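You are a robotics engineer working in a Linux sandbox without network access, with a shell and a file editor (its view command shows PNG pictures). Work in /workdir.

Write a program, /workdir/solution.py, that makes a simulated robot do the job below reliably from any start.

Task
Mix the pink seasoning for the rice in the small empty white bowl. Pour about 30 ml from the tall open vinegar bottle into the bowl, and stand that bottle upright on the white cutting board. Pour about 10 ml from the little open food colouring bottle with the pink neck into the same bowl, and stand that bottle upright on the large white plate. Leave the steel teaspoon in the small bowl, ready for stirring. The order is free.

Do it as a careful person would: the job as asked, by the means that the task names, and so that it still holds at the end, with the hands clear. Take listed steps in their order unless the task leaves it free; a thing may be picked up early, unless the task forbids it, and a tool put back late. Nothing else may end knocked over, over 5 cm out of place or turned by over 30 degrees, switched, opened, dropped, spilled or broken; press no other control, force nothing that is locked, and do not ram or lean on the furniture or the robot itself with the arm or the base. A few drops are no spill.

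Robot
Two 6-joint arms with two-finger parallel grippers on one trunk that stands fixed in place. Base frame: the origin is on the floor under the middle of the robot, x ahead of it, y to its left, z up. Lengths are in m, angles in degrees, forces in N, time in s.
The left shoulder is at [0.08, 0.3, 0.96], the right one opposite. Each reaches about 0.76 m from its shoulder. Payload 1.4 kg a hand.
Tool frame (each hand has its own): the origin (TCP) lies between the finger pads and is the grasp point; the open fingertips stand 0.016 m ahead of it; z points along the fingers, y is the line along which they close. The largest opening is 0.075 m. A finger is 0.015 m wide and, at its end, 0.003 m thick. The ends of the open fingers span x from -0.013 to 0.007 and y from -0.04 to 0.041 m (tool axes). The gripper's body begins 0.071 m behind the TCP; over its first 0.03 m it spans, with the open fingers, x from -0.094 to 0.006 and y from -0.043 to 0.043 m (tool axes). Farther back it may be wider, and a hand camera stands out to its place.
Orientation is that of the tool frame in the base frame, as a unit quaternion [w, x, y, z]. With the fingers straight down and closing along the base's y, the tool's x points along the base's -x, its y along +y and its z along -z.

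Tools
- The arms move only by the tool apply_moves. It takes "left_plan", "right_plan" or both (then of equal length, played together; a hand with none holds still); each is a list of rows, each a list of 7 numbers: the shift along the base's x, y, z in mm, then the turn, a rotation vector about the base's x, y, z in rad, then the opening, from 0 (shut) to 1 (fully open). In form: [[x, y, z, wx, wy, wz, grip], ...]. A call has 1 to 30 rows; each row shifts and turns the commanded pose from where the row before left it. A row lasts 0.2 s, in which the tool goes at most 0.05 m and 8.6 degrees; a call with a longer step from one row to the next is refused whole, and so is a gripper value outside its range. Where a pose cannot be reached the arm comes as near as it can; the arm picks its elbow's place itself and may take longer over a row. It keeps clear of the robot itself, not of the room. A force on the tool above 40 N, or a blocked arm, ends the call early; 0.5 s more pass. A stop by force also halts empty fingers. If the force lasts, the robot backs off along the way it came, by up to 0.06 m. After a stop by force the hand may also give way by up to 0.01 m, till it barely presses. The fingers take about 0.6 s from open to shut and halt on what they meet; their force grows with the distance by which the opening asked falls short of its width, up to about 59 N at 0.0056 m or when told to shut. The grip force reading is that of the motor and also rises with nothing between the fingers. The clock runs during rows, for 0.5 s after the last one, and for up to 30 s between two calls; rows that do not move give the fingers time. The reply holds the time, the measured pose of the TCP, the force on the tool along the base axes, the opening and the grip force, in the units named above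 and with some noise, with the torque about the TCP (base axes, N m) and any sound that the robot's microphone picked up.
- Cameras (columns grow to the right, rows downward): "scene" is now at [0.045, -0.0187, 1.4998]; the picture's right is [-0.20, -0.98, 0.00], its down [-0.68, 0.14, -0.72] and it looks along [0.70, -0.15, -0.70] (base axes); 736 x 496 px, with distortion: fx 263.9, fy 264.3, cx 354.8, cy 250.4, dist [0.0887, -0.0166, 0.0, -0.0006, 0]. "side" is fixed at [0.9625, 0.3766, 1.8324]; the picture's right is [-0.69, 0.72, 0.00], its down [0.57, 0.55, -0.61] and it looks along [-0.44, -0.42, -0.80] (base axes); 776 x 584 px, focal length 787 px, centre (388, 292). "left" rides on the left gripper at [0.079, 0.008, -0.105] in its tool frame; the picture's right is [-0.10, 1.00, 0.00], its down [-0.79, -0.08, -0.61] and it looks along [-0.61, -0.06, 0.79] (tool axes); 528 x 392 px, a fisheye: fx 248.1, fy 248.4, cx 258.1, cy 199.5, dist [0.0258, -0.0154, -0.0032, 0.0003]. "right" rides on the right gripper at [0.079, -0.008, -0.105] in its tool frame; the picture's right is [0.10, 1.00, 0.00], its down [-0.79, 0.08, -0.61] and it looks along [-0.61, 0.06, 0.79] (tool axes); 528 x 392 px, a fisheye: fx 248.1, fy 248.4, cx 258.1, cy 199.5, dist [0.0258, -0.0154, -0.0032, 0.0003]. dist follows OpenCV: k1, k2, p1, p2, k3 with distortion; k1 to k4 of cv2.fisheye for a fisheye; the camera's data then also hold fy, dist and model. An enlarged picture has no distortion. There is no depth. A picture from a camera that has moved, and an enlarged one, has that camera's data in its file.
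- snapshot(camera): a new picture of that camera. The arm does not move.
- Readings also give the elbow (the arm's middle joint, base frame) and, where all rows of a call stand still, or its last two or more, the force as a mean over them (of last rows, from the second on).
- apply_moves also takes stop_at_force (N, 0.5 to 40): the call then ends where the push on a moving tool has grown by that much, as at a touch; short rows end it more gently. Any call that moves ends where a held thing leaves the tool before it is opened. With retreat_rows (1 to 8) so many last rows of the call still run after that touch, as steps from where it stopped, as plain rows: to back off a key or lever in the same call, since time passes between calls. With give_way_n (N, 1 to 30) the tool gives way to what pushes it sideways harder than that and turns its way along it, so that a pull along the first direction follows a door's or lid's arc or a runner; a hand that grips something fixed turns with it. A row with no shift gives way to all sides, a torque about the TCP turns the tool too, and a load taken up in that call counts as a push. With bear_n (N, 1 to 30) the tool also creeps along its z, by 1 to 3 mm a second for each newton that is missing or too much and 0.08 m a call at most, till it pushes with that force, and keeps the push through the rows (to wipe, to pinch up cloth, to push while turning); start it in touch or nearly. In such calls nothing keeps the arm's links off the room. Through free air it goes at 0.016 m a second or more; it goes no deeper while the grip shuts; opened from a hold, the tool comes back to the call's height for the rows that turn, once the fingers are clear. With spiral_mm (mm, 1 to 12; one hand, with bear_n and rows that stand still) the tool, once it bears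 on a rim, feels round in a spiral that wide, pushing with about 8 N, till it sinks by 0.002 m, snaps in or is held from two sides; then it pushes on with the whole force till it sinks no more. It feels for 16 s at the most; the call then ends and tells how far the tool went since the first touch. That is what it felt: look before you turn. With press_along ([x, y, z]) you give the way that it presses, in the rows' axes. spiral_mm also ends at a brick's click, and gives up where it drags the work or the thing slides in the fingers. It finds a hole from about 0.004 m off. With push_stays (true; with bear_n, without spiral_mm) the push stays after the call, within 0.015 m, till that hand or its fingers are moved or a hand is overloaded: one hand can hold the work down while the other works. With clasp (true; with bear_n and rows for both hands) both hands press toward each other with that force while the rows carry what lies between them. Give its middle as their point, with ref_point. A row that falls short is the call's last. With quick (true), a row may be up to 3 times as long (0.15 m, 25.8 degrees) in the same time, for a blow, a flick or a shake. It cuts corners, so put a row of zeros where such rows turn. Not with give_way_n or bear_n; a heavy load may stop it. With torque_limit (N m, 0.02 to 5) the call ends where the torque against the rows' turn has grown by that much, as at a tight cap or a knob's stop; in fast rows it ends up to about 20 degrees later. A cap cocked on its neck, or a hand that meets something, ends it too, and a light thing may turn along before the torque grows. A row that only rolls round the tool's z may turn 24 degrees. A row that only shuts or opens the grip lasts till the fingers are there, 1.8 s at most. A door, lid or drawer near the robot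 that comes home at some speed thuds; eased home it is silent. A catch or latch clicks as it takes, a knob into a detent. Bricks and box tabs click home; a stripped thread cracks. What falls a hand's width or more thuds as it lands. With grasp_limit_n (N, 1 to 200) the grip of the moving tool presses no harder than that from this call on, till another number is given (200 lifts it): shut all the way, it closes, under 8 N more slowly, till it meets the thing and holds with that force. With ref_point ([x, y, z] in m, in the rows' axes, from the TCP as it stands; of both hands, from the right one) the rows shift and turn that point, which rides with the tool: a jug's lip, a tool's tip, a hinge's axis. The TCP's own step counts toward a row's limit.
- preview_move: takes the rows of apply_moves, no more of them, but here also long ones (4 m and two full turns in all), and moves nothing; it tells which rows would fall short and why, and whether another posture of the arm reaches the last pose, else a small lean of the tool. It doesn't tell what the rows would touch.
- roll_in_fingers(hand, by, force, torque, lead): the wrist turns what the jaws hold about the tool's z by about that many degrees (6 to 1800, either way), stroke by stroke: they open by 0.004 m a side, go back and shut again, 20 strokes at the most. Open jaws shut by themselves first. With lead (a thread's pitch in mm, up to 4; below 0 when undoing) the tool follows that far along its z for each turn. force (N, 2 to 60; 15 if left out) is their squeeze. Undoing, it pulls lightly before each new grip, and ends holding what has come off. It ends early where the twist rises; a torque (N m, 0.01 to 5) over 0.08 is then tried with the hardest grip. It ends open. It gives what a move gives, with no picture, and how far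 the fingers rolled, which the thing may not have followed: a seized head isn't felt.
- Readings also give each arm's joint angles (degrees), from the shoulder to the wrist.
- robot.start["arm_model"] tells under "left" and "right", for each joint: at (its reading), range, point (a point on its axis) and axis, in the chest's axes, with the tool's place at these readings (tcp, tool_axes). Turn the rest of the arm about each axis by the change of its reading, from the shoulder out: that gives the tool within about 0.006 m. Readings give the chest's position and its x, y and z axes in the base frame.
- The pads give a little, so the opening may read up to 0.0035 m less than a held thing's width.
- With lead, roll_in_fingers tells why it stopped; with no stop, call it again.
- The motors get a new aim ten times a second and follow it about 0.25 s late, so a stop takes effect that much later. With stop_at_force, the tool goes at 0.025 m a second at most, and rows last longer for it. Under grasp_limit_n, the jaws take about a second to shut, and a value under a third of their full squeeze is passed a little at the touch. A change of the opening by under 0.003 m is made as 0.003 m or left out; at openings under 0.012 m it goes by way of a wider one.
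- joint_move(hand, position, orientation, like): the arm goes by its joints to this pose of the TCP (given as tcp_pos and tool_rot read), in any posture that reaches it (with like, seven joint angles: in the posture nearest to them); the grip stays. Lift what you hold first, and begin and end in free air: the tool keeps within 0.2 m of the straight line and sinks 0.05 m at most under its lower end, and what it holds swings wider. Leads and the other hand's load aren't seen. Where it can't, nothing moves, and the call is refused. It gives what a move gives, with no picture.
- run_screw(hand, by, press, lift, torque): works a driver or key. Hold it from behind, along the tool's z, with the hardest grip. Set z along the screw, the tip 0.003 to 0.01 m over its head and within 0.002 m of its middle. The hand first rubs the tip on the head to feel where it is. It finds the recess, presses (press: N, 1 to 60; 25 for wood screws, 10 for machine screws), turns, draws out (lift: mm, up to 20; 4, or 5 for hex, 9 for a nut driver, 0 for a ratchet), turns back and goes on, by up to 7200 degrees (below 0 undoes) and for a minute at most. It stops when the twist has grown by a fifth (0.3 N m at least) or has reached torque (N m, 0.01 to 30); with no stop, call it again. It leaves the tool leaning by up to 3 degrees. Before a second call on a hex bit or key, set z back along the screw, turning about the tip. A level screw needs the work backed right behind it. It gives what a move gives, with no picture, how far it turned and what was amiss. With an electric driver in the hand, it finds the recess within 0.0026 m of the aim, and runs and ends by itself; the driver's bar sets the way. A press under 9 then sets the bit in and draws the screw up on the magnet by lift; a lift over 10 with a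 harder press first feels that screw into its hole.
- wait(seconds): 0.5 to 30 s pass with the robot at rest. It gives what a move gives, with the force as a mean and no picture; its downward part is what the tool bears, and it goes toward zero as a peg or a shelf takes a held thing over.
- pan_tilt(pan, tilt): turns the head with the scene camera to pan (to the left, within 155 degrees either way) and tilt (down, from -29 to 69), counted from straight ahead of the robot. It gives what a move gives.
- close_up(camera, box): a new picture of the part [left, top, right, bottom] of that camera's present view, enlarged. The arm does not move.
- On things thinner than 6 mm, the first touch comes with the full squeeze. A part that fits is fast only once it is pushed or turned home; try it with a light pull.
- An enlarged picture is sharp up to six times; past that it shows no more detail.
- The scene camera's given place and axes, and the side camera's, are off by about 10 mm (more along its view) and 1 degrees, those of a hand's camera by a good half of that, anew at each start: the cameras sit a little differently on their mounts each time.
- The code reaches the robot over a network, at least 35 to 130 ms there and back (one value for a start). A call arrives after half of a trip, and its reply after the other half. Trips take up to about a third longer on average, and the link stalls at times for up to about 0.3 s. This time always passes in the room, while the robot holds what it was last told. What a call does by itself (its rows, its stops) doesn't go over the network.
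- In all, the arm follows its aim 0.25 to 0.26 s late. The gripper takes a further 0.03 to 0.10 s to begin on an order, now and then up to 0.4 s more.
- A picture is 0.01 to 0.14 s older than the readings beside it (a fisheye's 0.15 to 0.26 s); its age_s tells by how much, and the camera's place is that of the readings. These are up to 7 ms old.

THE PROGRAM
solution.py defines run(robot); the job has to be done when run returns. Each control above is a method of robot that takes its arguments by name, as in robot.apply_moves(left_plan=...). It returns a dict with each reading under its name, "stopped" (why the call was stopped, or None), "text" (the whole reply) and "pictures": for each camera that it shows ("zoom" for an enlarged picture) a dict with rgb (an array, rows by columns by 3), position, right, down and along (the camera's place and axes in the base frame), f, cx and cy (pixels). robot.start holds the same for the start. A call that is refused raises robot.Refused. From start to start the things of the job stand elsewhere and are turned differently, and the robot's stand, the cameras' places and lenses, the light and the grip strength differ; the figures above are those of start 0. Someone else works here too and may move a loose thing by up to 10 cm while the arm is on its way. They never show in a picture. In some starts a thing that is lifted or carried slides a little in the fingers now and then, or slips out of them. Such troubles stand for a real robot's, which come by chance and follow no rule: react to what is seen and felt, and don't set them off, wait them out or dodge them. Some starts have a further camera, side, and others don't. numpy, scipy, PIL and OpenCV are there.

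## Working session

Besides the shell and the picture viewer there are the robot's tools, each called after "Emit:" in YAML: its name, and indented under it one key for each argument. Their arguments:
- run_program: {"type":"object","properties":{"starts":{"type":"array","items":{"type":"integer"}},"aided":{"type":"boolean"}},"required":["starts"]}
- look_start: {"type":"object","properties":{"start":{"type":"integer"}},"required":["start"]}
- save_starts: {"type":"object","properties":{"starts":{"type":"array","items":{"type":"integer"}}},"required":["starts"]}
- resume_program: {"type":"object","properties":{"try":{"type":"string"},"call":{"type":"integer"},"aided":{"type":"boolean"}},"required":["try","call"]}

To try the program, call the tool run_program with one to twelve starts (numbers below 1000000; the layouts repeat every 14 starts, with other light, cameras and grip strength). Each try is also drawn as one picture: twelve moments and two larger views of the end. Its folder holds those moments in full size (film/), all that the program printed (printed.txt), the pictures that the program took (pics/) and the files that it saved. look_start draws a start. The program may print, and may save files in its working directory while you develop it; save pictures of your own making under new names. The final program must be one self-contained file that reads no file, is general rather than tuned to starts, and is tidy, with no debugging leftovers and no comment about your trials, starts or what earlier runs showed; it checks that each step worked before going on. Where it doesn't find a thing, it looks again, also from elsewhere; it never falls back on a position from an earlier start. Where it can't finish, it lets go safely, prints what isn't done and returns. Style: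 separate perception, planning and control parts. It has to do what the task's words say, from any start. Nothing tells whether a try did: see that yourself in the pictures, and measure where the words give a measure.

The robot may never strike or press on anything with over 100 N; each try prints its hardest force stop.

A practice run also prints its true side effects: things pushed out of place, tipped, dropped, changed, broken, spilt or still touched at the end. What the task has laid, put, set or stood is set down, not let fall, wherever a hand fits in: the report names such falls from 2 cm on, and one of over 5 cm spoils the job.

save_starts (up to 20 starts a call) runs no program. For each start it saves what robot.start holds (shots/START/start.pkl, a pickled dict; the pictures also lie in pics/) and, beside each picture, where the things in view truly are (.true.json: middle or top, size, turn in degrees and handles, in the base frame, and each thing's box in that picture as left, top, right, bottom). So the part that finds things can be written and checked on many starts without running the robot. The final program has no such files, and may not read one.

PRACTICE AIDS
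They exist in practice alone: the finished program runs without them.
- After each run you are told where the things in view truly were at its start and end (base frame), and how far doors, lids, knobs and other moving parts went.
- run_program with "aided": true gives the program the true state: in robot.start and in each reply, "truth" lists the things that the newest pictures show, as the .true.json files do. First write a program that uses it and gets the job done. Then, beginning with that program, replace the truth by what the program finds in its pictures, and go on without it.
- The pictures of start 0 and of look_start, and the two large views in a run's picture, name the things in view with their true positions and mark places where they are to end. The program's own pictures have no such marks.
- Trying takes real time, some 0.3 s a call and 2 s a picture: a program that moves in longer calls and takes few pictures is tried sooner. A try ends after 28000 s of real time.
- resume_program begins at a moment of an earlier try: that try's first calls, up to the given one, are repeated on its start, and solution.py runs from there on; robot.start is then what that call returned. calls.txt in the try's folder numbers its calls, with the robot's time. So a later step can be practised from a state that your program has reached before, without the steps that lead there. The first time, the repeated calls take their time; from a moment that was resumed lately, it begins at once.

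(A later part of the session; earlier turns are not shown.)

View /workdir/runs/043_start271/film.png

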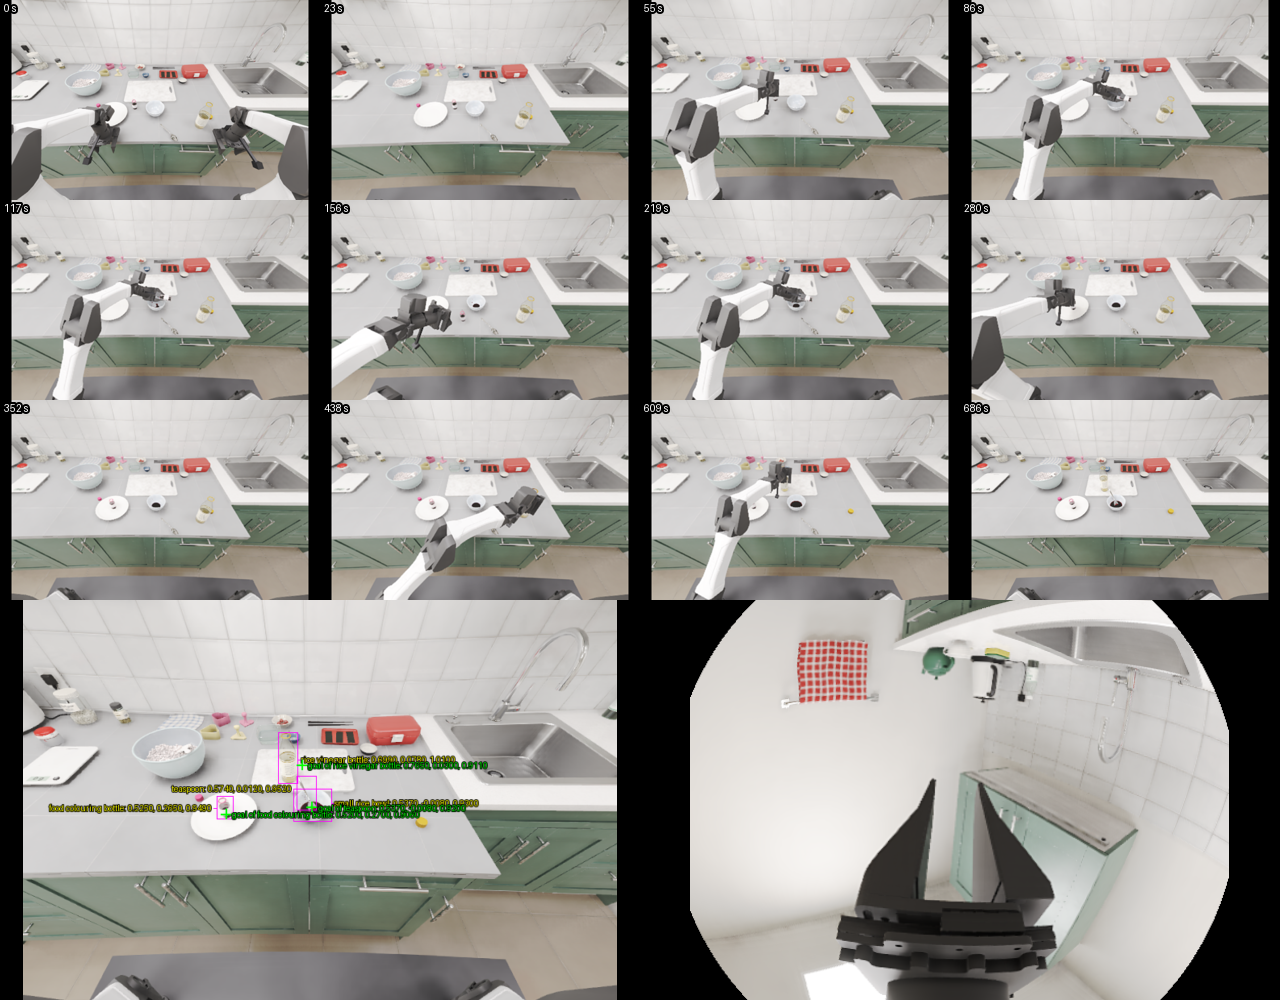

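```bash
cd /workdir/dev; sed -n 195,330p ../runs/043_start271/calls.txt | tr '\n' ';' ; echo; ls ../runs/043_start271/pics | tr '\n' ' ' | cut -c1-3000; cat mont.py
```

```text
195 312.6 s apply_moves;196 312.7 s close_up;197 314.6 s apply_moves;198 314.6 s close_up;199 316.7 s apply_moves;200 317.7 s apply_moves;201 317.8 s close_up;202 320.9 s apply_moves;203 321.9 s apply_moves;204 321.9 s snapshot;205 323.7 s apply_moves;206 325.4 s apply_moves;207 326.4 s wait;208 327.8 s apply_moves;209 329.6 s apply_moves;210 330.6 s wait;211 330.7 s close_up;212 333.1 s apply_moves;213 334.0 s apply_moves;214 336.5 s apply_moves;215 336.5 s close_up;216 338.3 s apply_moves;217 340.5 s apply_moves;218 344.1 s apply_moves;219 344.1 s close_up;220 344.2 s close_up;221 349.2 s close_up;222 349.3 s close_up;223 352.1 s apply_moves;224 358.5 s apply_moves;225 359.3 s apply_moves;226 360.2 s apply_moves;227 361.2 s apply_moves;228 361.2 s close_up;229 362.9 s apply_moves;230 363.9 s apply_moves;231 364.8 s apply_moves;232 364.9 s close_up;233 366.9 s apply_moves;234 367.9 s apply_moves;235 368.0 s close_up;236 371.1 s apply_moves;237 372.1 s apply_moves;238 372.1 s snapshot;239 374.3 s apply_moves;240 375.9 s apply_moves;241 377.0 s wait;242 378.3 s apply_moves;243 380.2 s apply_moves;244 381.6 s apply_moves;245 382.7 s wait;246 384.3 s apply_moves;247 384.3 s snapshot;248 387.0 s apply_moves;249 388.0 s apply_moves;250 389.6 s apply_moves;251 389.6 s snapshot;252 391.7 s apply_moves;253 393.9 s apply_moves;254 400.3 s apply_moves;255 400.4 s close_up;256 400.4 s close_up;257 405.9 s close_up;258 406.0 s close_up;259 408.5 s apply_moves;260 414.9 s apply_moves;261 415.7 s apply_moves;262 416.7 s apply_moves;263 417.6 s apply_moves;264 417.7 s close_up;265 419.4 s apply_moves;266 420.4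 s apply_moves;267 420.4 s close_up;268 422.6 s apply_moves;269 422.6 s close_up;270 425.8 s apply_moves;271 426.7 s apply_moves;272 426.8 s snapshot;273 428.9 s apply_moves;274 430.0 s apply_moves;275 431.1 s wait;276 432.4 s apply_moves;277 434.2 s apply_moves;278 435.7 s apply_moves;279 436.7 s wait;280 438.1 s apply_moves;281 438.1 s close_up;282 440.9 s apply_moves;283 441.9 s apply_moves;284 442.8 s apply_moves;285 444.8 s apply_moves;286 444.8 s close_up;287 445.3 s snapshot;288 447.5 s apply_moves;289 449.6 s apply_moves;290 456.1 s apply_moves;291 456.2 s close_up;292 456.2 s close_up;293 461.8 s close_up;294 461.9 s close_up;295 464.2 s apply_moves;296 470.8 s apply_moves;297 471.6 s apply_moves;298 472.5 s apply_moves;299 472.6 s close_up;300 474.3 s apply_moves;301 474.4 s close_up;302 476.4 s apply_moves;303 477.4 s apply_moves;304 477.5 s close_up;305 480.6 s apply_moves;306 481.5 s apply_moves;307 482.5 s apply_moves;308 482.5 s snapshot;309 484.7 s apply_moves;310 486.3 s apply_moves;311 487.4 s wait;312 488.7 s apply_moves;313 490.5 s apply_moves;314 491.5 s apply_moves;315 492.5 s apply_moves;316 492.5 s close_up;317 493.0 s close_up;318 499.1 s apply_moves;319 499.1 s close_up;320 502.3 s apply_moves;321 504.1 s apply_moves;322 504.1 s close_up;323 508.7 s apply_moves;324 511.1 s apply_moves;325 511.1 s close_up;326 511.2 s close_up;327 516.1 s apply_moves;328 518.5 s apply_moves;329 518.5 s close_up;330 518.6 s snapshot;
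000_left.json 000_left.png 000_right.json 000_right.png 000_scene.json 000_scene.png 000_side.json 000_side.png 007_left.json 007_left.png 011_zoom.json 011_zoom.png 015_zoom.json 015_zoom.png 016_right.json 016_right.png 020_zoom.json 020_zoom.png 024_zoom.json 024_zoom.png 026_scene.json 026_scene.png 027_zoom.json 027_zoom.png 028_zoom.json 028_zoom.png 029_zoom.json 029_zoom.png 031_zoom.json 031_zoom.png 037_zoom.json 037_zoom.png 040_zoom.json 040_zoom.png 043_zoom.json 043_zoom.png 045_zoom.json 045_zoom.png 055_zoom.json 055_zoom.png 056_zoom.json 056_zoom.png 059_zoom.json 059_zoom.png 062_zoom.json 062_zoom.png 066_zoom.json 066_zoom.png 067_zoom.json 067_zoom.png 071_zoom.json 071_zoom.png 072_zoom.json 072_zoom.png 076_zoom.json 076_zoom.png 077_zoom.json 077_zoom.png 081_zoom.json 081_zoom.png 082_zoom.json 082_zoom.png 086_zoom.json 086_zoom.png 087_zoom.json 087_zoom.png 091_zoom.json 091_zoom.png 092_zoom.json 092_zoom.png 096_zoom.json 096_zoom.png 098_zoom.json 098_zoom.png 099_zoom.json 099_zoom.png 104_zoom.json 104_zoom.png 110_zoom.json 110_zoom.png 115_zoom.json 115_zoom.png 116_zoom.json 116_zoom.png 117_zoom.json 117_zoom.png 118_zoom.json 118_zoom.png 125_zoom.json 125_zoom.png 128_zoom.json 128_zoom.png 132_zoom.json 132_zoom.png 134_zoom.json 134_zoom.png 142_zoom.json 142_zoom.png 143_zoom.json 143_zoom.png 147_zoom.json 147_zoom.png 150_zoom.json 150_zoom.png 154_zoom.json 154_zoom.png 155_zoom.json 155_zoom.png 159_zoom.json 159_zoom.png 160_zoom.json 160_zoom.png 163_zoom.json 163_zoom.png 164_zoom.json 164_zoom.png 168_zoom.json 168_zoom.png 169_zoom.json 169_zoom.png 172_zoom.json 172_zoom.png 175_zoom.json 175_zoom.png 176_zoom.json 176_zoom.png 179_zoom.json 179_zoom.png 181_zoom.json 181_zoom.png 182_zoom.json 182_zoom.png 186_zoom.json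 186_zoom.png 187_zoom.json 187_zoom.png 190_zoom.json 190_zoom.png 191_zoom.json 191_zoom.png 195_zoom.json 195_zoom.png 197_zoom.json 197_zoom.png 198_zoom.json 198_zoom.png 202_zoom.json 202_zoom.png 203_zoom.json 203_zoom.png 210_zoom.json 210_zoom.png 214_zoom.json 214_zoom.png 215_zoom.json 215_zoom.png 216_zoom.json 216_zoom.png 218_zoom.json 218_zoom.png 219_zoom.json 219_zoom.png 220_zoom.json 220_zoom.png 221_zoom.json 221_zoom.png 222_zoom.json 222_zoom.png 224_zoom.json 224_zoom.png 228_zoom.json 228_zoom.png 231_zoom.json 231_zoom.png 234_zoom.json 234_zoom.png 237_right.json 237_right.png 244_zoom.json 244_zoom.png 249_zoom.json 249_zoom.png 253_zoom.json 253_zoom.png 254_zoom.json 254_zoom.png 255_zoom.json 255_zoom.png 256_zoom.json 256_zoom.png 263_zoom.json 263_zoom.png 267_zoom.json 267_zoom.png 270_zoom.json 270_zoom.png 274_left.json 274_left.png 283_left.json 283_left.png 287_left.json 287_left.png 292_zoom.json 292_zoom.png 293_zoom.json 293_zoom.png 294_zoom.json 294_zoom.png 295_zoom.json 295_zoom.png 302_zoom.json 302_zoom.png 305_zoom.json 305_zoom.png 307_zoom.json 307_zoom.png 310_left.json 310_left.png 320_zoom.json 320_zoom.png 325_zoom.json 325_zo
import sys
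from PIL import Image, ImageDraw
def mont(files, out, cols=2, scale=1.0, labels=None):
    ims=[Image.open(f).convert('RGB') if isinstance(f,str) else Image.fromarray(f) for f in files]
    if scale!=1: ims=[i.resize((int(i.width*scale),int(i.height*scale)),Image.LANCZOS) for i in ims]
    w=max(i.width for i in ims); h=max(i.height for i in ims)
    rows=(len(ims)+cols-1)//cols
    M=Image.new('RGB',(w*cols,h*rows))
    for k,i in enumerate(ims):
        M.paste(i,((k%cols)*w,(k//cols)*h))
        t=labels[k] if labels else (files[k][-28:] if isinstance(files[k],str) else str(k))
        ImageDraw.Draw(M).text(((k%cols)*w+3,(k//cols)*h+3),t,fill=(255,0,0))
    M.save(out)
if __name__=='__main__':
    mont(sys.argv[4:],sys.argv[1],int(sys.argv[2]),float(sys.argv[3]))
```

```bash
cd /workdir; sed -n 1,520p solution.py
```

```text
"""Mix the pink rice seasoning: dose two bottles into the bowl, put them away, add the spoon.

Parts: the things, geometry, perception, planning, control and the job itself.
Lengths are in m, angles in degrees, volumes in ml. Poses are 4x4 matrices, and most functions
take whole stacks of them.
"""
from dataclasses import dataclass, replace
from typing import Callable

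import cv2
import numpy as np
from numpy.linalg import inv, norm
from scipy.ndimage import gaussian_filter1d, map_coordinates
from scipy.spatial.transform import Rotation


class Setback(Exception):
    """A step did not work; the job looks again and repeats it."""


class GiveUp(Exception):
    """A step cannot be finished."""


# ======================================================================================
# The things
# ======================================================================================

COUNTER = 0.900
BOARD_SIZE, BOARD_TOP = np.array([0.264, 0.380]), 0.011
PLATE_RADIUS, PLATE_RIM, PLATE_FLAT, PLATE_TOP = 0.100, 0.019, 0.058, 0.006
BOWL_RADIUS, BOWL_RIM, BOWL_FLOOR = 0.0583, 0.059, 0.008
BOWL_INSIDE = np.array([(0.0, 0.0074), (0.016, 0.0075), (0.024, 0.0092), (0.0293, 0.0118), (0.034, 0.0146),
                        (0.0375, 0.0173), (0.040, 0.0197), (0.0431, 0.0236), (0.0453, 0.0277),
                        (0.0486, 0.0345), (0.0520, 0.0470)])  # radius and height
BOWL_BENDS = ((0.0539, 0.0385, (0.28, 0.5)), (0.0422, 0.016, (0.56, 1.3)))  # outside: radius, height, slopes
BOWL_SCALE = np.array([(0.0, 0), (0.017, 0.8), (0.0206, 2.6), (0.0222, 5), (0.0258, 6.9), (0.0268, 8),
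                       (0.0276, 10.7), (0.029, 14.7), (0.034, 29), (0.0371, 39.3), (0.0385, 44.4),
                       (0.041, 53.5), (0.0456, 95), (0.052, 200)])  # radius of the pool's dark part, and ml
SPOON_LENGTH = 0.140


@dataclass(frozen=True)
class Bottle:
    name: str
    radius: float
    height: float
    mouth: float          # radius of the lip
    ring: tuple           # radius and height of the coloured neck ring
    stripes: tuple        # heights of the label's two stripes
    absorbs: int          # the colour channel in which ring and stripes are dark
    weight: float         # N
    squeeze: float        # N
    grips: tuple          # TCP beyond the axis, TCP above the foot, pitch of the tool, cost
    dose: float
    portion: float        # the most that one short pour is to give
    runs_on: float        # the part of a pour's yield that comes again at the same tilt
    per_degree: float     # what each further degree adds to it
    goal: str


COLOURING = Bottle(
    "colouring", radius=0.0153, height=0.086, mouth=0.009, ring=(0.0105, 0.0672), stripes=(0.0168, 0.0417),
    absorbs=1, weight=0.8, squeeze=40, dose=10.0, portion=4.2, runs_on=0.0, per_degree=2.0, goal="plate",
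    grips=((-0.003, 0.046, 33, 0), (-0.003, 0.044, 38, 0), (-0.004, 0.051, 29, 0.3), (-0.004, 0.057, 30, 1)))
VINEGAR = Bottle(
    "vinegar", radius=0.029, height=0.198, mouth=0.013, ring=(0.0142, 0.1815), stripes=(0.0326, 0.100),
    absorbs=2, weight=4.5, squeeze=200, dose=30.0, portion=8.0, runs_on=0.57, per_degree=6.2, goal="board",
    grips=((0.005, 0.094, 16, 0), (0.005, 0.089, 23, 0), (0.001, 0.105, 8, 0.8)))

BOTTLES = {bottle.name: bottle for bottle in (COLOURING, VINEGAR)}
CAPS = {"pink cap": COLOURING, "yellow cap": VINEGAR}

# What a thing takes up, as upright rings in its own frame: x, height, ring radius, thickness.
BULK = {
    "vinegar": [(0, z, 0, t) for z, t in ((0.015, 0.032), (0.04, 0.031), (0.065, 0.031),
                                          (0.09, 0.031), (0.115, 0.030), (0.14, 0.024),
                                          (0.165, 0.018), (0.186, 0.018))],
    "colouring": [(0, z, 0, t) for z, t in ((0.009, 0.018), (0.03, 0.018), (0.05, 0.017),
                                            (0.068, 0.013), (0.079, 0.011))],
    "bowl": [(0, z, r, 0.005) for r, z in ((0.056, 0.057), (0.054, 0.047), (0.051, 0.036),
                                           (0.047, 0.025), (0.040, 0.015), (0.030, 0.007))],
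    "plate": [(0, 0.015, 0.096, 0.005), (0, 0.010, 0.084, 0.006), (0, 0.005, 0.071, 0.006)],
    "spoon": [(0.012, 0.002, 0, 0.012), (0.031, 0.002, 0, 0.013)]
             + [(x, 0.007, 0, 0.007) for x in (0.055, 0.075, 0.095, 0.115, 0.133)],
    "yellow cap": [(0, 0.008, 0.008, 0.010)],
    "pink cap": [(0, 0.008, 0.004, 0.010)],
}


# ======================================================================================
# Geometry
# ======================================================================================

X, Y, Z = range(3)
HANDS = ("left", "right")
SHOULDER = {"left": np.array([0.06, 0.3, 0.96]), "right": np.array([0.06, -0.3, 0.96])}
UPPER_ARM, FOREARM, WRIST, FLANGE = 0.264, (0.245, 0.060), 0.074, (0.044, 0.0, 0.1663)
JOINT_MIN = np.array([-140, -88, 2, -88, -88, -118])
JOINT_MAX = np.array([140, 118, 175, 88, 88, 118])
OPENING = 0.075


def shift(x=0.0, y=0.0, z=0.0):
    offset = np.stack(np.broadcast_arrays(x, y, z), -1)
    pose = np.tile(np.eye(4), offset.shape[:-1] + (1, 1))
    pose[..., :3, 3] = offset
    return pose


def turn(axis, degrees):
    angle = np.radians(degrees)
    i, j = (axis + 1) % 3, (axis + 2) % 3
    pose = np.tile(np.eye(4), np.shape(angle) + (1, 1))
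    pose[..., i, i] = pose[..., j, j] = np.cos(angle)
    pose[..., j, i], pose[..., i, j] = np.sin(angle), -np.sin(angle)
    return pose


LEVEL_TOOL = turn(Y, 90)  # fingers along +x, camera below


def place(pose):
    return pose[..., :3, 3]


def carry(pose, points):
    """The points of a frame, in the frame that its pose is given in."""
    return points @ np.swapaxes(pose[..., :3, :3], -1, -2) + pose[..., None, :3, 3]


def heading(vector):
    return np.degrees(np.arctan2(vector[..., 1], vector[..., 0]))


def tilt(pose):
    return np.degrees(np.arccos(np.clip(pose[..., 2, 2], -1, 1)))


def apart(a, b):
    """Distance of two poses over the counter."""
    return norm(place(a)[..., :2] - place(b)[..., :2], axis=-1)


def step_between(a, b):
    """Shift and rotation vector (rad) that lead from pose a to pose b."""
    return place(b) - place(a), Rotation.from_matrix(b[:3, :3] @ a[:3, :3].T).as_rotvec()


def stepped(pose, move, spin):
    result = shift(*move) @ pose
    result[:3, :3] = Rotation.from_rotvec(spin).as_matrix() @ pose[:3, :3]
    return result


def circle(radius, z, degrees):
    angle = np.radians(degrees)
    return np.stack(np.broadcast_arrays(radius * np.cos(angle), radius * np.sin(angle), z), -1)


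def grid(*axes):
    """All combinations of the given values, one flat array for each axis."""
    return [values.ravel() for values in np.meshgrid(*axes, indexing="ij")]


def on_board(board, points, margin):
    local = carry(inv(board), points)
    return (np.abs(local[..., :2]) < BOARD_SIZE / 2 - margin).all(-1)


def links(hand, joints):
    """Poses of the forearm, the wrist and the tool."""
    q = np.moveaxis(joints, -1, 0)
    forearm = (shift(*SHOULDER[hand]) @ turn(Z, q[0]) @ shift(0.02) @ turn(Y, q[1])
               @ shift(z=UPPER_ARM) @ turn(Y, q[2] - 90))
    wrist = forearm @ shift(FOREARM[0], 0, FOREARM[1]) @ turn(Y, q[3]) @ shift(WRIST)
    return forearm, wrist, wrist @ turn(Z, q[4]) @ turn(X, q[5]) @ LEVEL_TOOL @ shift(*FLANGE)


def joints_for(hand, tool):
    """Joint angles for a tool pose, or for the nearest within reach, and the room left (degrees, or 2 mm)."""
    wrist = place(tool @ inv(shift(*FLANGE))) - SHOULDER[hand]
    yaw = heading(wrist)
    local = turn(Z, -yaw) @ tool @ LEVEL_TOOL.T
    pitch = np.arctan2(-local[..., 2, 0], local[..., 0, 0])
    swing = np.arcsin(np.clip(local[..., 1, 0], -1, 1))
    roll = np.arctan2(-local[..., 1, 2], local[..., 1, 1])
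    out = norm(wrist[..., :2], axis=-1) - 0.02 - WRIST * np.cos(pitch)
    up = wrist[..., 2] + WRIST * np.sin(pitch)
    forearm = np.hypot(*FOREARM)
    spare = UPPER_ARM + forearm - np.hypot(out, up)
    out, up = np.array([out, up]) * (1 + np.minimum(spare - 0.002, 0) / np.hypot(out, up))
    span = np.hypot(out, up)
    cosine = (span ** 2 + UPPER_ARM ** 2 - forearm ** 2) / (2 * span * UPPER_ARM)
    rise = np.arctan2(up, out) + np.arccos(np.clip(cosine, -1, 1))
    dip = (np.arctan2(FOREARM[1], FOREARM[0])
           - np.arctan2(up - UPPER_ARM * np.sin(rise), out - UPPER_ARM * np.cos(rise)))
    joints = np.stack([yaw, *np.degrees([np.pi / 2 - rise, dip + rise, pitch - dip, swing, roll])], -1)
    room = np.minimum(joints - JOINT_MIN, JOINT_MAX - joints).min(-1)
    return joints, np.minimum(room, spare * 500)


def within_reach(hand, tools):
    """The nearest poses that the arm can take; they give up a little of their turn to keep their place."""
    for part in (0.25,) * 15 + (1,):
        joints = joints_for(hand, tools)[0]
        reached = links(hand, joints + part * (np.clip(joints, JOINT_MIN + 1, JOINT_MAX - 1) - joints))[2]
        tools = shift(*(place(tools) - place(reached)).T) @ reached
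    return reached


def hand_balls(opening):
    """Balls (x, y, z, radius) in the tool frame that cover the gripper and its camera."""
    finger = ((0, 0.011, 0.005), (-0.003, 0, 0.007), (-0.002, -0.015, 0.008), (-0.018, -0.015, 0.008),
              (-0.004, -0.032, 0.011), (-0.033, -0.03, 0.008), (-0.006, -0.052, 0.015),
              (-0.03, -0.052, 0.013), (-0.055, -0.05, 0.011), (-0.082, -0.055, 0.009))
    return np.array([(x, side * (opening / 2 + 0.8 * r), z, r) for side in (1, -1) for x, z, r in finger]
                    + [(x, y, -0.076, 0.015) for x in (-0.083, -0.057, -0.031, -0.005)
                       for y in (-0.032, 0, 0.032)]
                    + [(-0.044, 0, z, 0.034) for z in (-0.105, -0.14, -0.175)]
                    + [(x, 0, -0.12, 0.011) for x in (0, 0.02, 0.04, 0.06)]
                    + [(0.087, 0, -0.116, 0.021)])


FINGER_EDGE = np.array([(-0.005, 0, 0.016), (-0.049, 0, -0.031), (-0.093, 0, -0.051)])
WRIST_BALLS = np.array([(0, 0, 0.055, 0.042), (-0.04, 0, 0.01, 0.04), (-WRIST, 0, 0, 0.045)])
FOREARM_BALLS = np.array([(FOREARM[0] * t, 0, FOREARM[1] * t, 0.045) for t in (0, 0.2, 0.4, 0.6, 0.8)])


# ======================================================================================
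# Perception
# ======================================================================================

class View:
    """A picture with its camera: lens data, and the camera's pose (x right, y down, z ahead)."""

    def __init__(self, picture, pose=None):
        self.picture = picture
        self.rgb = np.asarray(picture["rgb"], np.float32)
        self.focal = np.array([picture["f"], picture.get("fy", picture["f"])], float)
        self.centre = np.array([picture["cx"], picture["cy"]], float)
        self.pose = self.given_pose(picture) if pose is None else pose

    @staticmethod
    def given_pose(picture):
        pose = shift(*picture["position"])
        axes = np.array([picture["right"], picture["down"], picture["along"]], float)
        pose[:3, :3] = Rotation.from_matrix(axes.T).as_matrix()
        return pose

    def pixels(self, points):
        local = (points - place(self.pose)) @ self.pose[:3, :3]
        aside, ahead = local[..., :2], local[..., 2:]
        k = self.picture.get("dist")
        if self.picture.get("model") == "fisheye":
            out = np.maximum(norm(aside, axis=-1, keepdims=True), 1e-9)
            angle = np.arctan2(out, ahead)
            flat = aside / out * angle * np.polyval([*k[::-1], 1], angle ** 2)
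        else:
            flat = aside / np.maximum(ahead, 1e-3)
            if k is not None:
                flat = flat * np.polyval([k[4], k[1], k[0], 1], (flat ** 2).sum(-1, keepdims=True))
        return flat * self.focal + self.centre

    def shows(self, pixels):
        return ((pixels > 1) & (pixels < np.subtract(self.rgb.shape[1::-1], 2))).all(-1)

    def sample(self, image, points):
        """The values of an image of this view at the given points of the room."""
        pixels = self.pixels(points)
        return map_coordinates(image, (pixels[..., 1], pixels[..., 0]), order=1, mode="nearest")

    def box_round(self, points):
        """The box round these points, cut to the picture."""
        pixels = self.pixels(points).reshape(-1, 2)
        size = np.array(self.rgb.shape[1::-1])
        low = np.clip(pixels.min(0), 0, size - 24)
        return [int(value) for value in (*low, *np.clip(pixels.max(0), low + 24, size))]


def joined(views, focal=900.0):
    """One picture from enlarged parts of the same camera's view."""
    corners = np.array([(np.array([(0, 0), view.rgb.shape[1::-1]]) - view.centre) / view.focal for view in views])
    low, high = corners[:, 0].min(0) * focal, corners[:, 1].max(0) * focal
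    size = tuple(int(value) for value in high - low)
    total = np.zeros((*size[::-1], 4), np.float32)
    for view in views:
        scale = focal / view.focal
        matrix = np.c_[np.diag(scale), -low - view.centre * scale]
        inside = np.pad(np.ones(np.subtract(view.rgb.shape[:2], 2), np.float32), 1)
        weight = cv2.distanceTransform(inside.astype(np.uint8), cv2.DIST_L1, 3)[..., None]
        total += cv2.warpAffine(np.concatenate([view.rgb * weight, weight], -1), matrix, size)
    rgb = total[..., :3] / np.maximum(total[..., 3:], 1e-3)
    return View({"rgb": rgb, "f": focal, "cx": -low[0], "cy": -low[1]}, views[0].pose)


# ---- general tools: find a shape roughly in a plan view, then fit its lines exactly ----

def brightness(view):
    return np.log(view.rgb.mean(-1) + 10)


def tint(view, absorbed):
    """How much darker one colour channel is than both others: green for pink, blue for yellow."""
    others = np.delete(view.rgb, absorbed, -1).min(-1)
    return np.log((others + 30) / (view.rgb[..., absorbed] + 30))


def best_of(matches):
    return max(matches, key=lambda match: match[0])


def blurred(image, cells):
    return cv2.GaussianBlur(image, (0, 0), cells)


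class PlanView:
    """What a camera sees on one level, laid out as a map of a part of the counter."""

    def __init__(self, view, z, area, margin, cell):
        self.cell = cell
        x, y = (np.arange(low - margin, high + margin, cell) for low, high in area.T)
        self.points = np.stack(np.broadcast_arrays(x[:, None], y, z), -1)
        self.searched = ((self.points[..., :2] >= area[0]) & (self.points[..., :2] <= area[1])).all(-1)
        self.pixels = view.pixels(self.points).astype(np.float32)
        self.inside = view.shows(self.pixels)

    def of(self, image):
        return cv2.remap(image, self.pixels, None, cv2.INTER_LINEAR, borderMode=cv2.BORDER_REPLICATE)

    def best_match(self, evidence, parts, turns=(0,)):
        """The score and pose at which the weakest part of a shape fits best.

        A part is two sets of points: where there should be evidence, and where there should not.
        """
        half = int(max(norm(points, axis=1).max() for part in parts for points in part) / self.cell) + 2
        evidence = evidence.astype(np.float32)
        best = -np.inf, None
        for angle in turns:
            score = np.where(self.searched, np.inf, -1)
            for part in parts:
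                kernel = np.zeros((2 * half + 1,) * 2, np.float32)
                for points, sign in zip(part, (1, -1)):
                    cells = np.rint(carry(turn(Z, angle), points)[:, :2] / self.cell).astype(int) + half
                    np.add.at(kernel, tuple(cells.T), sign / len(points))
                score = np.minimum(score, cv2.filter2D(evidence, -1, kernel, borderType=cv2.BORDER_CONSTANT))
            index = np.unravel_index(score.argmax(), score.shape)
            if score[index] > best[0]:
                best = score[index], shift(*self.points[index][:2], COUNTER) @ turn(Z, angle)
        return best


@dataclass
class Lines:
    """Lines on a thing, in its frame: points and their directions.

    With a width they are stripes brighter than both sides; without, edges brighter on the left.
    """
    points: np.ndarray
    directions: np.ndarray
    width: float = 0.0
    contrast: float = 0.02

    @staticmethod
    def arcs(radius, z, degrees, *look):
        return Lines(circle(radius, z, degrees), circle(1, 0, degrees + 90), *look)


def trace(view, images, lines, pose, reach):
    """Looks across each point of the lines: where the line truly is, its normal, and if it was found.

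    At each point the image counts in which the line is clearest.
    """
    points = carry(pose, lines.points)
    pixels = view.pixels(points)
    along = view.pixels(points + 1e-4 * lines.directions @ pose[:3, :3].T) - pixels
    scale = norm(view.pixels(points + 1e-4 * view.pose[:3, 1]) - pixels, axis=-1, keepdims=True) / 1e-4
    normals = along[:, ::-1] * [-1, 1] / norm(along, axis=-1, keepdims=True) * scale
    step = 0.0002
    side = max(int(lines.width / step), 4)
    offsets = np.arange(-int(reach / step) - side, int(reach / step) + side + 1) * step
    across = pixels[:, None] + normals[:, None] * offsets[:, None]
    values = [map_coordinates(image, (across[..., 1], across[..., 0]), order=1, mode="nearest") for image in images]
    values = gaussian_filter1d(values, side / 3)
    before, middle, after = values[..., :-2 * side], values[..., side:-side], values[..., 2 * side:]
    response = (middle - np.maximum(before, after) if lines.width else before - after).max(0)
    offsets = offsets[side:-side]
    best = (response * (1 - 0.4 * (offsets / reach) ** 2)).argmax(1)
    near = np.abs(offsets - offsets[best, None]) < side * step
    peak = np.maximum(response - 0.6 * response[np.arange(len(best)), best, None], 0) * near + 1e-12
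    offset = (peak * offsets).sum(1) / peak.sum(1)
    found = (response[np.arange(len(best)), best] > lines.contrast) & view.shows(pixels)
    return pixels + normals * offset[:, None], normals / scale ** 2, found


def nudged(pose, change):
    """The pose shifted (m) and turned (degrees) in its own frame."""
    return pose @ stepped(np.eye(4), change[:3], np.radians(change[3:]))


def robust_fit(misses, values, noise, outlier):
    """Values that make the misses small. Each value is expected within about 1 of zero."""
    unit = np.eye(len(values))
    for _ in range(6):
        miss = misses(values)
        slopes = np.array([(misses(values + 1e-4 * step) - miss) / 1e-4 for step in unit])
        weighted = slopes / (1 + (miss / outlier) ** 2) ** 2 / noise ** 2
        values = values - np.linalg.solve(weighted @ slopes.T + unit, weighted @ miss + values)
    return values


def fit_lines(view, images, lines_at, start, spread, reaches, expected=None):
    """Fits a thing's pose to its lines. Gives the pose and, line by line, which points were seen.

    The spread tells how far each of the six freedoms may plausibly lie from the expected pose.
    """
    expected = start if expected is None else expected
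    move, spin = step_between(np.eye(4), inv(expected) @ start)
    spread = np.asarray(spread, float)
    change = np.r_[move, np.degrees(spin)] / np.maximum(spread, 1e-9) * (spread > 0)
    for reach in reaches:
        pose = nudged(expected, change * spread)
        traces = [(lines.points, *trace(view, images, lines, pose, reach)) for lines in lines_at(pose)]
        points, targets, normals, found = (np.concatenate(column) for column in zip(*traces))

        def misses(values):
            pixels = view.pixels(carry(nudged(expected, values * spread), points))
            return ((pixels - targets) * normals).sum(-1) * found

        change = robust_fit(misses, change, 0.0004, reach / 2)
    seen = found & (np.abs(misses(change)) < reaches[-1] / 2)
    return nudged(expected, change * spread), np.split(seen, np.cumsum([len(part[0]) for part in traces])[:-1])


# ---- the things, as the scene camera sees them ----

WORK_AREA = np.array([(0.30, -0.55), (0.80, 0.55)])
FARTHER = {"board": 0.1, "vinegar": 0.12}  # how far behind that area a thing may seem to be
ROUND = np.arange(0, 360, 10)


def area_round(pose, reach):
    return place(pose)[:2] + np.array([[-reach], [reach]])


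def middle_of(name, pose):
    return pose @ shift(SPOON_LENGTH / 2) if name == "spoon" else pose


def rim_lines(radius, z):
    return Lines.arcs(radius, z, np.arange(0, 360, 4.0))


def board_lines():
    x, y = BOARD_SIZE / 2
    part = np.linspace(-0.85, 0.85, 24)
    sides = [(turn(Z, angle), out, long) for angle, out, long in ((0, x, y), (90, y, x), (180, x, y), (270, y, x))]
    points = [carry(side, place(shift(out, part * long, BOARD_TOP))) for side, out, long in sides]
    return Lines(np.concatenate(points), np.repeat([side[:3, 1] for side, _, _ in sides], len(part), 0))


OUTLINES = {"bowl": rim_lines(BOWL_RADIUS, BOWL_RIM), "plate": rim_lines(PLATE_RADIUS, PLATE_RIM),
            "board": board_lines()}


def outline(name, eye, pose):
    """The edge of the board, plate or bowl; of the bowl also its body, as far as it stands out below the rim."""
    eye, lines = carry(inv(pose), eye[None])[0], [OUTLINES[name]]
    for radius, z, slopes in BOWL_BENDS if name == "bowl" else ():
        limits = np.arccos(np.clip((radius + np.multiply(slopes, eye[2] - z)) / norm(eye[:2]), -1, 1))
        arc = np.degrees(np.linspace(*limits, 8))
        lines.append(Lines.arcs(radius, z, heading(eye) + np.r_[arc, -arc]))
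    return lines


def whiteness(view, name):
    """Images that set a white thing off from its ground; the bowl is a little blue as well."""
    light, blue = brightness(view), np.log((view.rgb[..., 2] + 10) / (view.rgb[..., 0] + 10))
    return [light, light + 2 * blue] if name == "bowl" else [light]


def fit_outline(view, name, pose, spread, reaches):
    """How much of an outline is seen close to a pose, and where exactly."""
    pose, seen = fit_lines(view, whiteness(view, name), lambda pose: outline(name, place(view.pose), pose),
                           pose, spread, reaches)
    return np.concatenate(seen).mean(), pose


def on_counter(view, name, pose):
    """The pose on the counter that lies on the same line of sight."""
    height = OUTLINES[name].points[0, 2]
    eye, sight = place(view.pose), place(pose @ shift(z=height)) - place(view.pose)
    middle = eye + sight * (COUNTER + height - eye[2]) / sight[2]
    return shift(*middle[:2], COUNTER) @ turn(Z, heading(pose[:3, 0]))


def find_outline(view, name, area):
    """The board, plate or bowl, by its outline. The camera's distance is not taken for exact."""
    lines, lights = OUTLINES[name], whiteness(view, name)
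    size, height = norm(lines.points[0, :2]), lines.points[0, 2]
    fits = []
    for nearer in (-0.018, 0.0, 0.018, 0.036):
        plan = PlanView(view, COUNTER + height + nearer, area, size + 0.05, 0.001 + size / 45)
        inward = np.cross([0, 0, 1], lines.directions) * 1.5 * plan.cell
        for light in lights:
            relief = blurred(plan.of(light), 0.8) - blurred(plan.of(light), 3)
            pose = plan.best_match(np.tanh(relief / 0.025), [(lines.points + inward, lines.points - inward)],
                                   np.arange(-90, 90, 2.5) if name == "board" else (0,))[1]
            fits.append(fit_outline(view, name, shift(z=nearer) @ pose, (0.03, 0.03, 0.02, 0, 0, 10),
                                    (4 * plan.cell, 0.006, 0.004 if name == "bowl" else 0.006)))
    seen, pose = best_of(fits)
    return seen, on_counter(view, name, pose)


def find_ring(view, bottle, area, foot):
    """An upright bottle with its foot at the given height, by its neck ring."""
    radius, height = bottle.ring
    plan = PlanView(view, foot + height, area, 0.03, 0.001)
    colour = blurred(plan.of(tint(view, bottle.absorbs)), 0.8)
    thin = cv2.morphologyEx(colour, cv2.MORPH_TOPHAT, np.ones((9, 9), np.uint8))
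```

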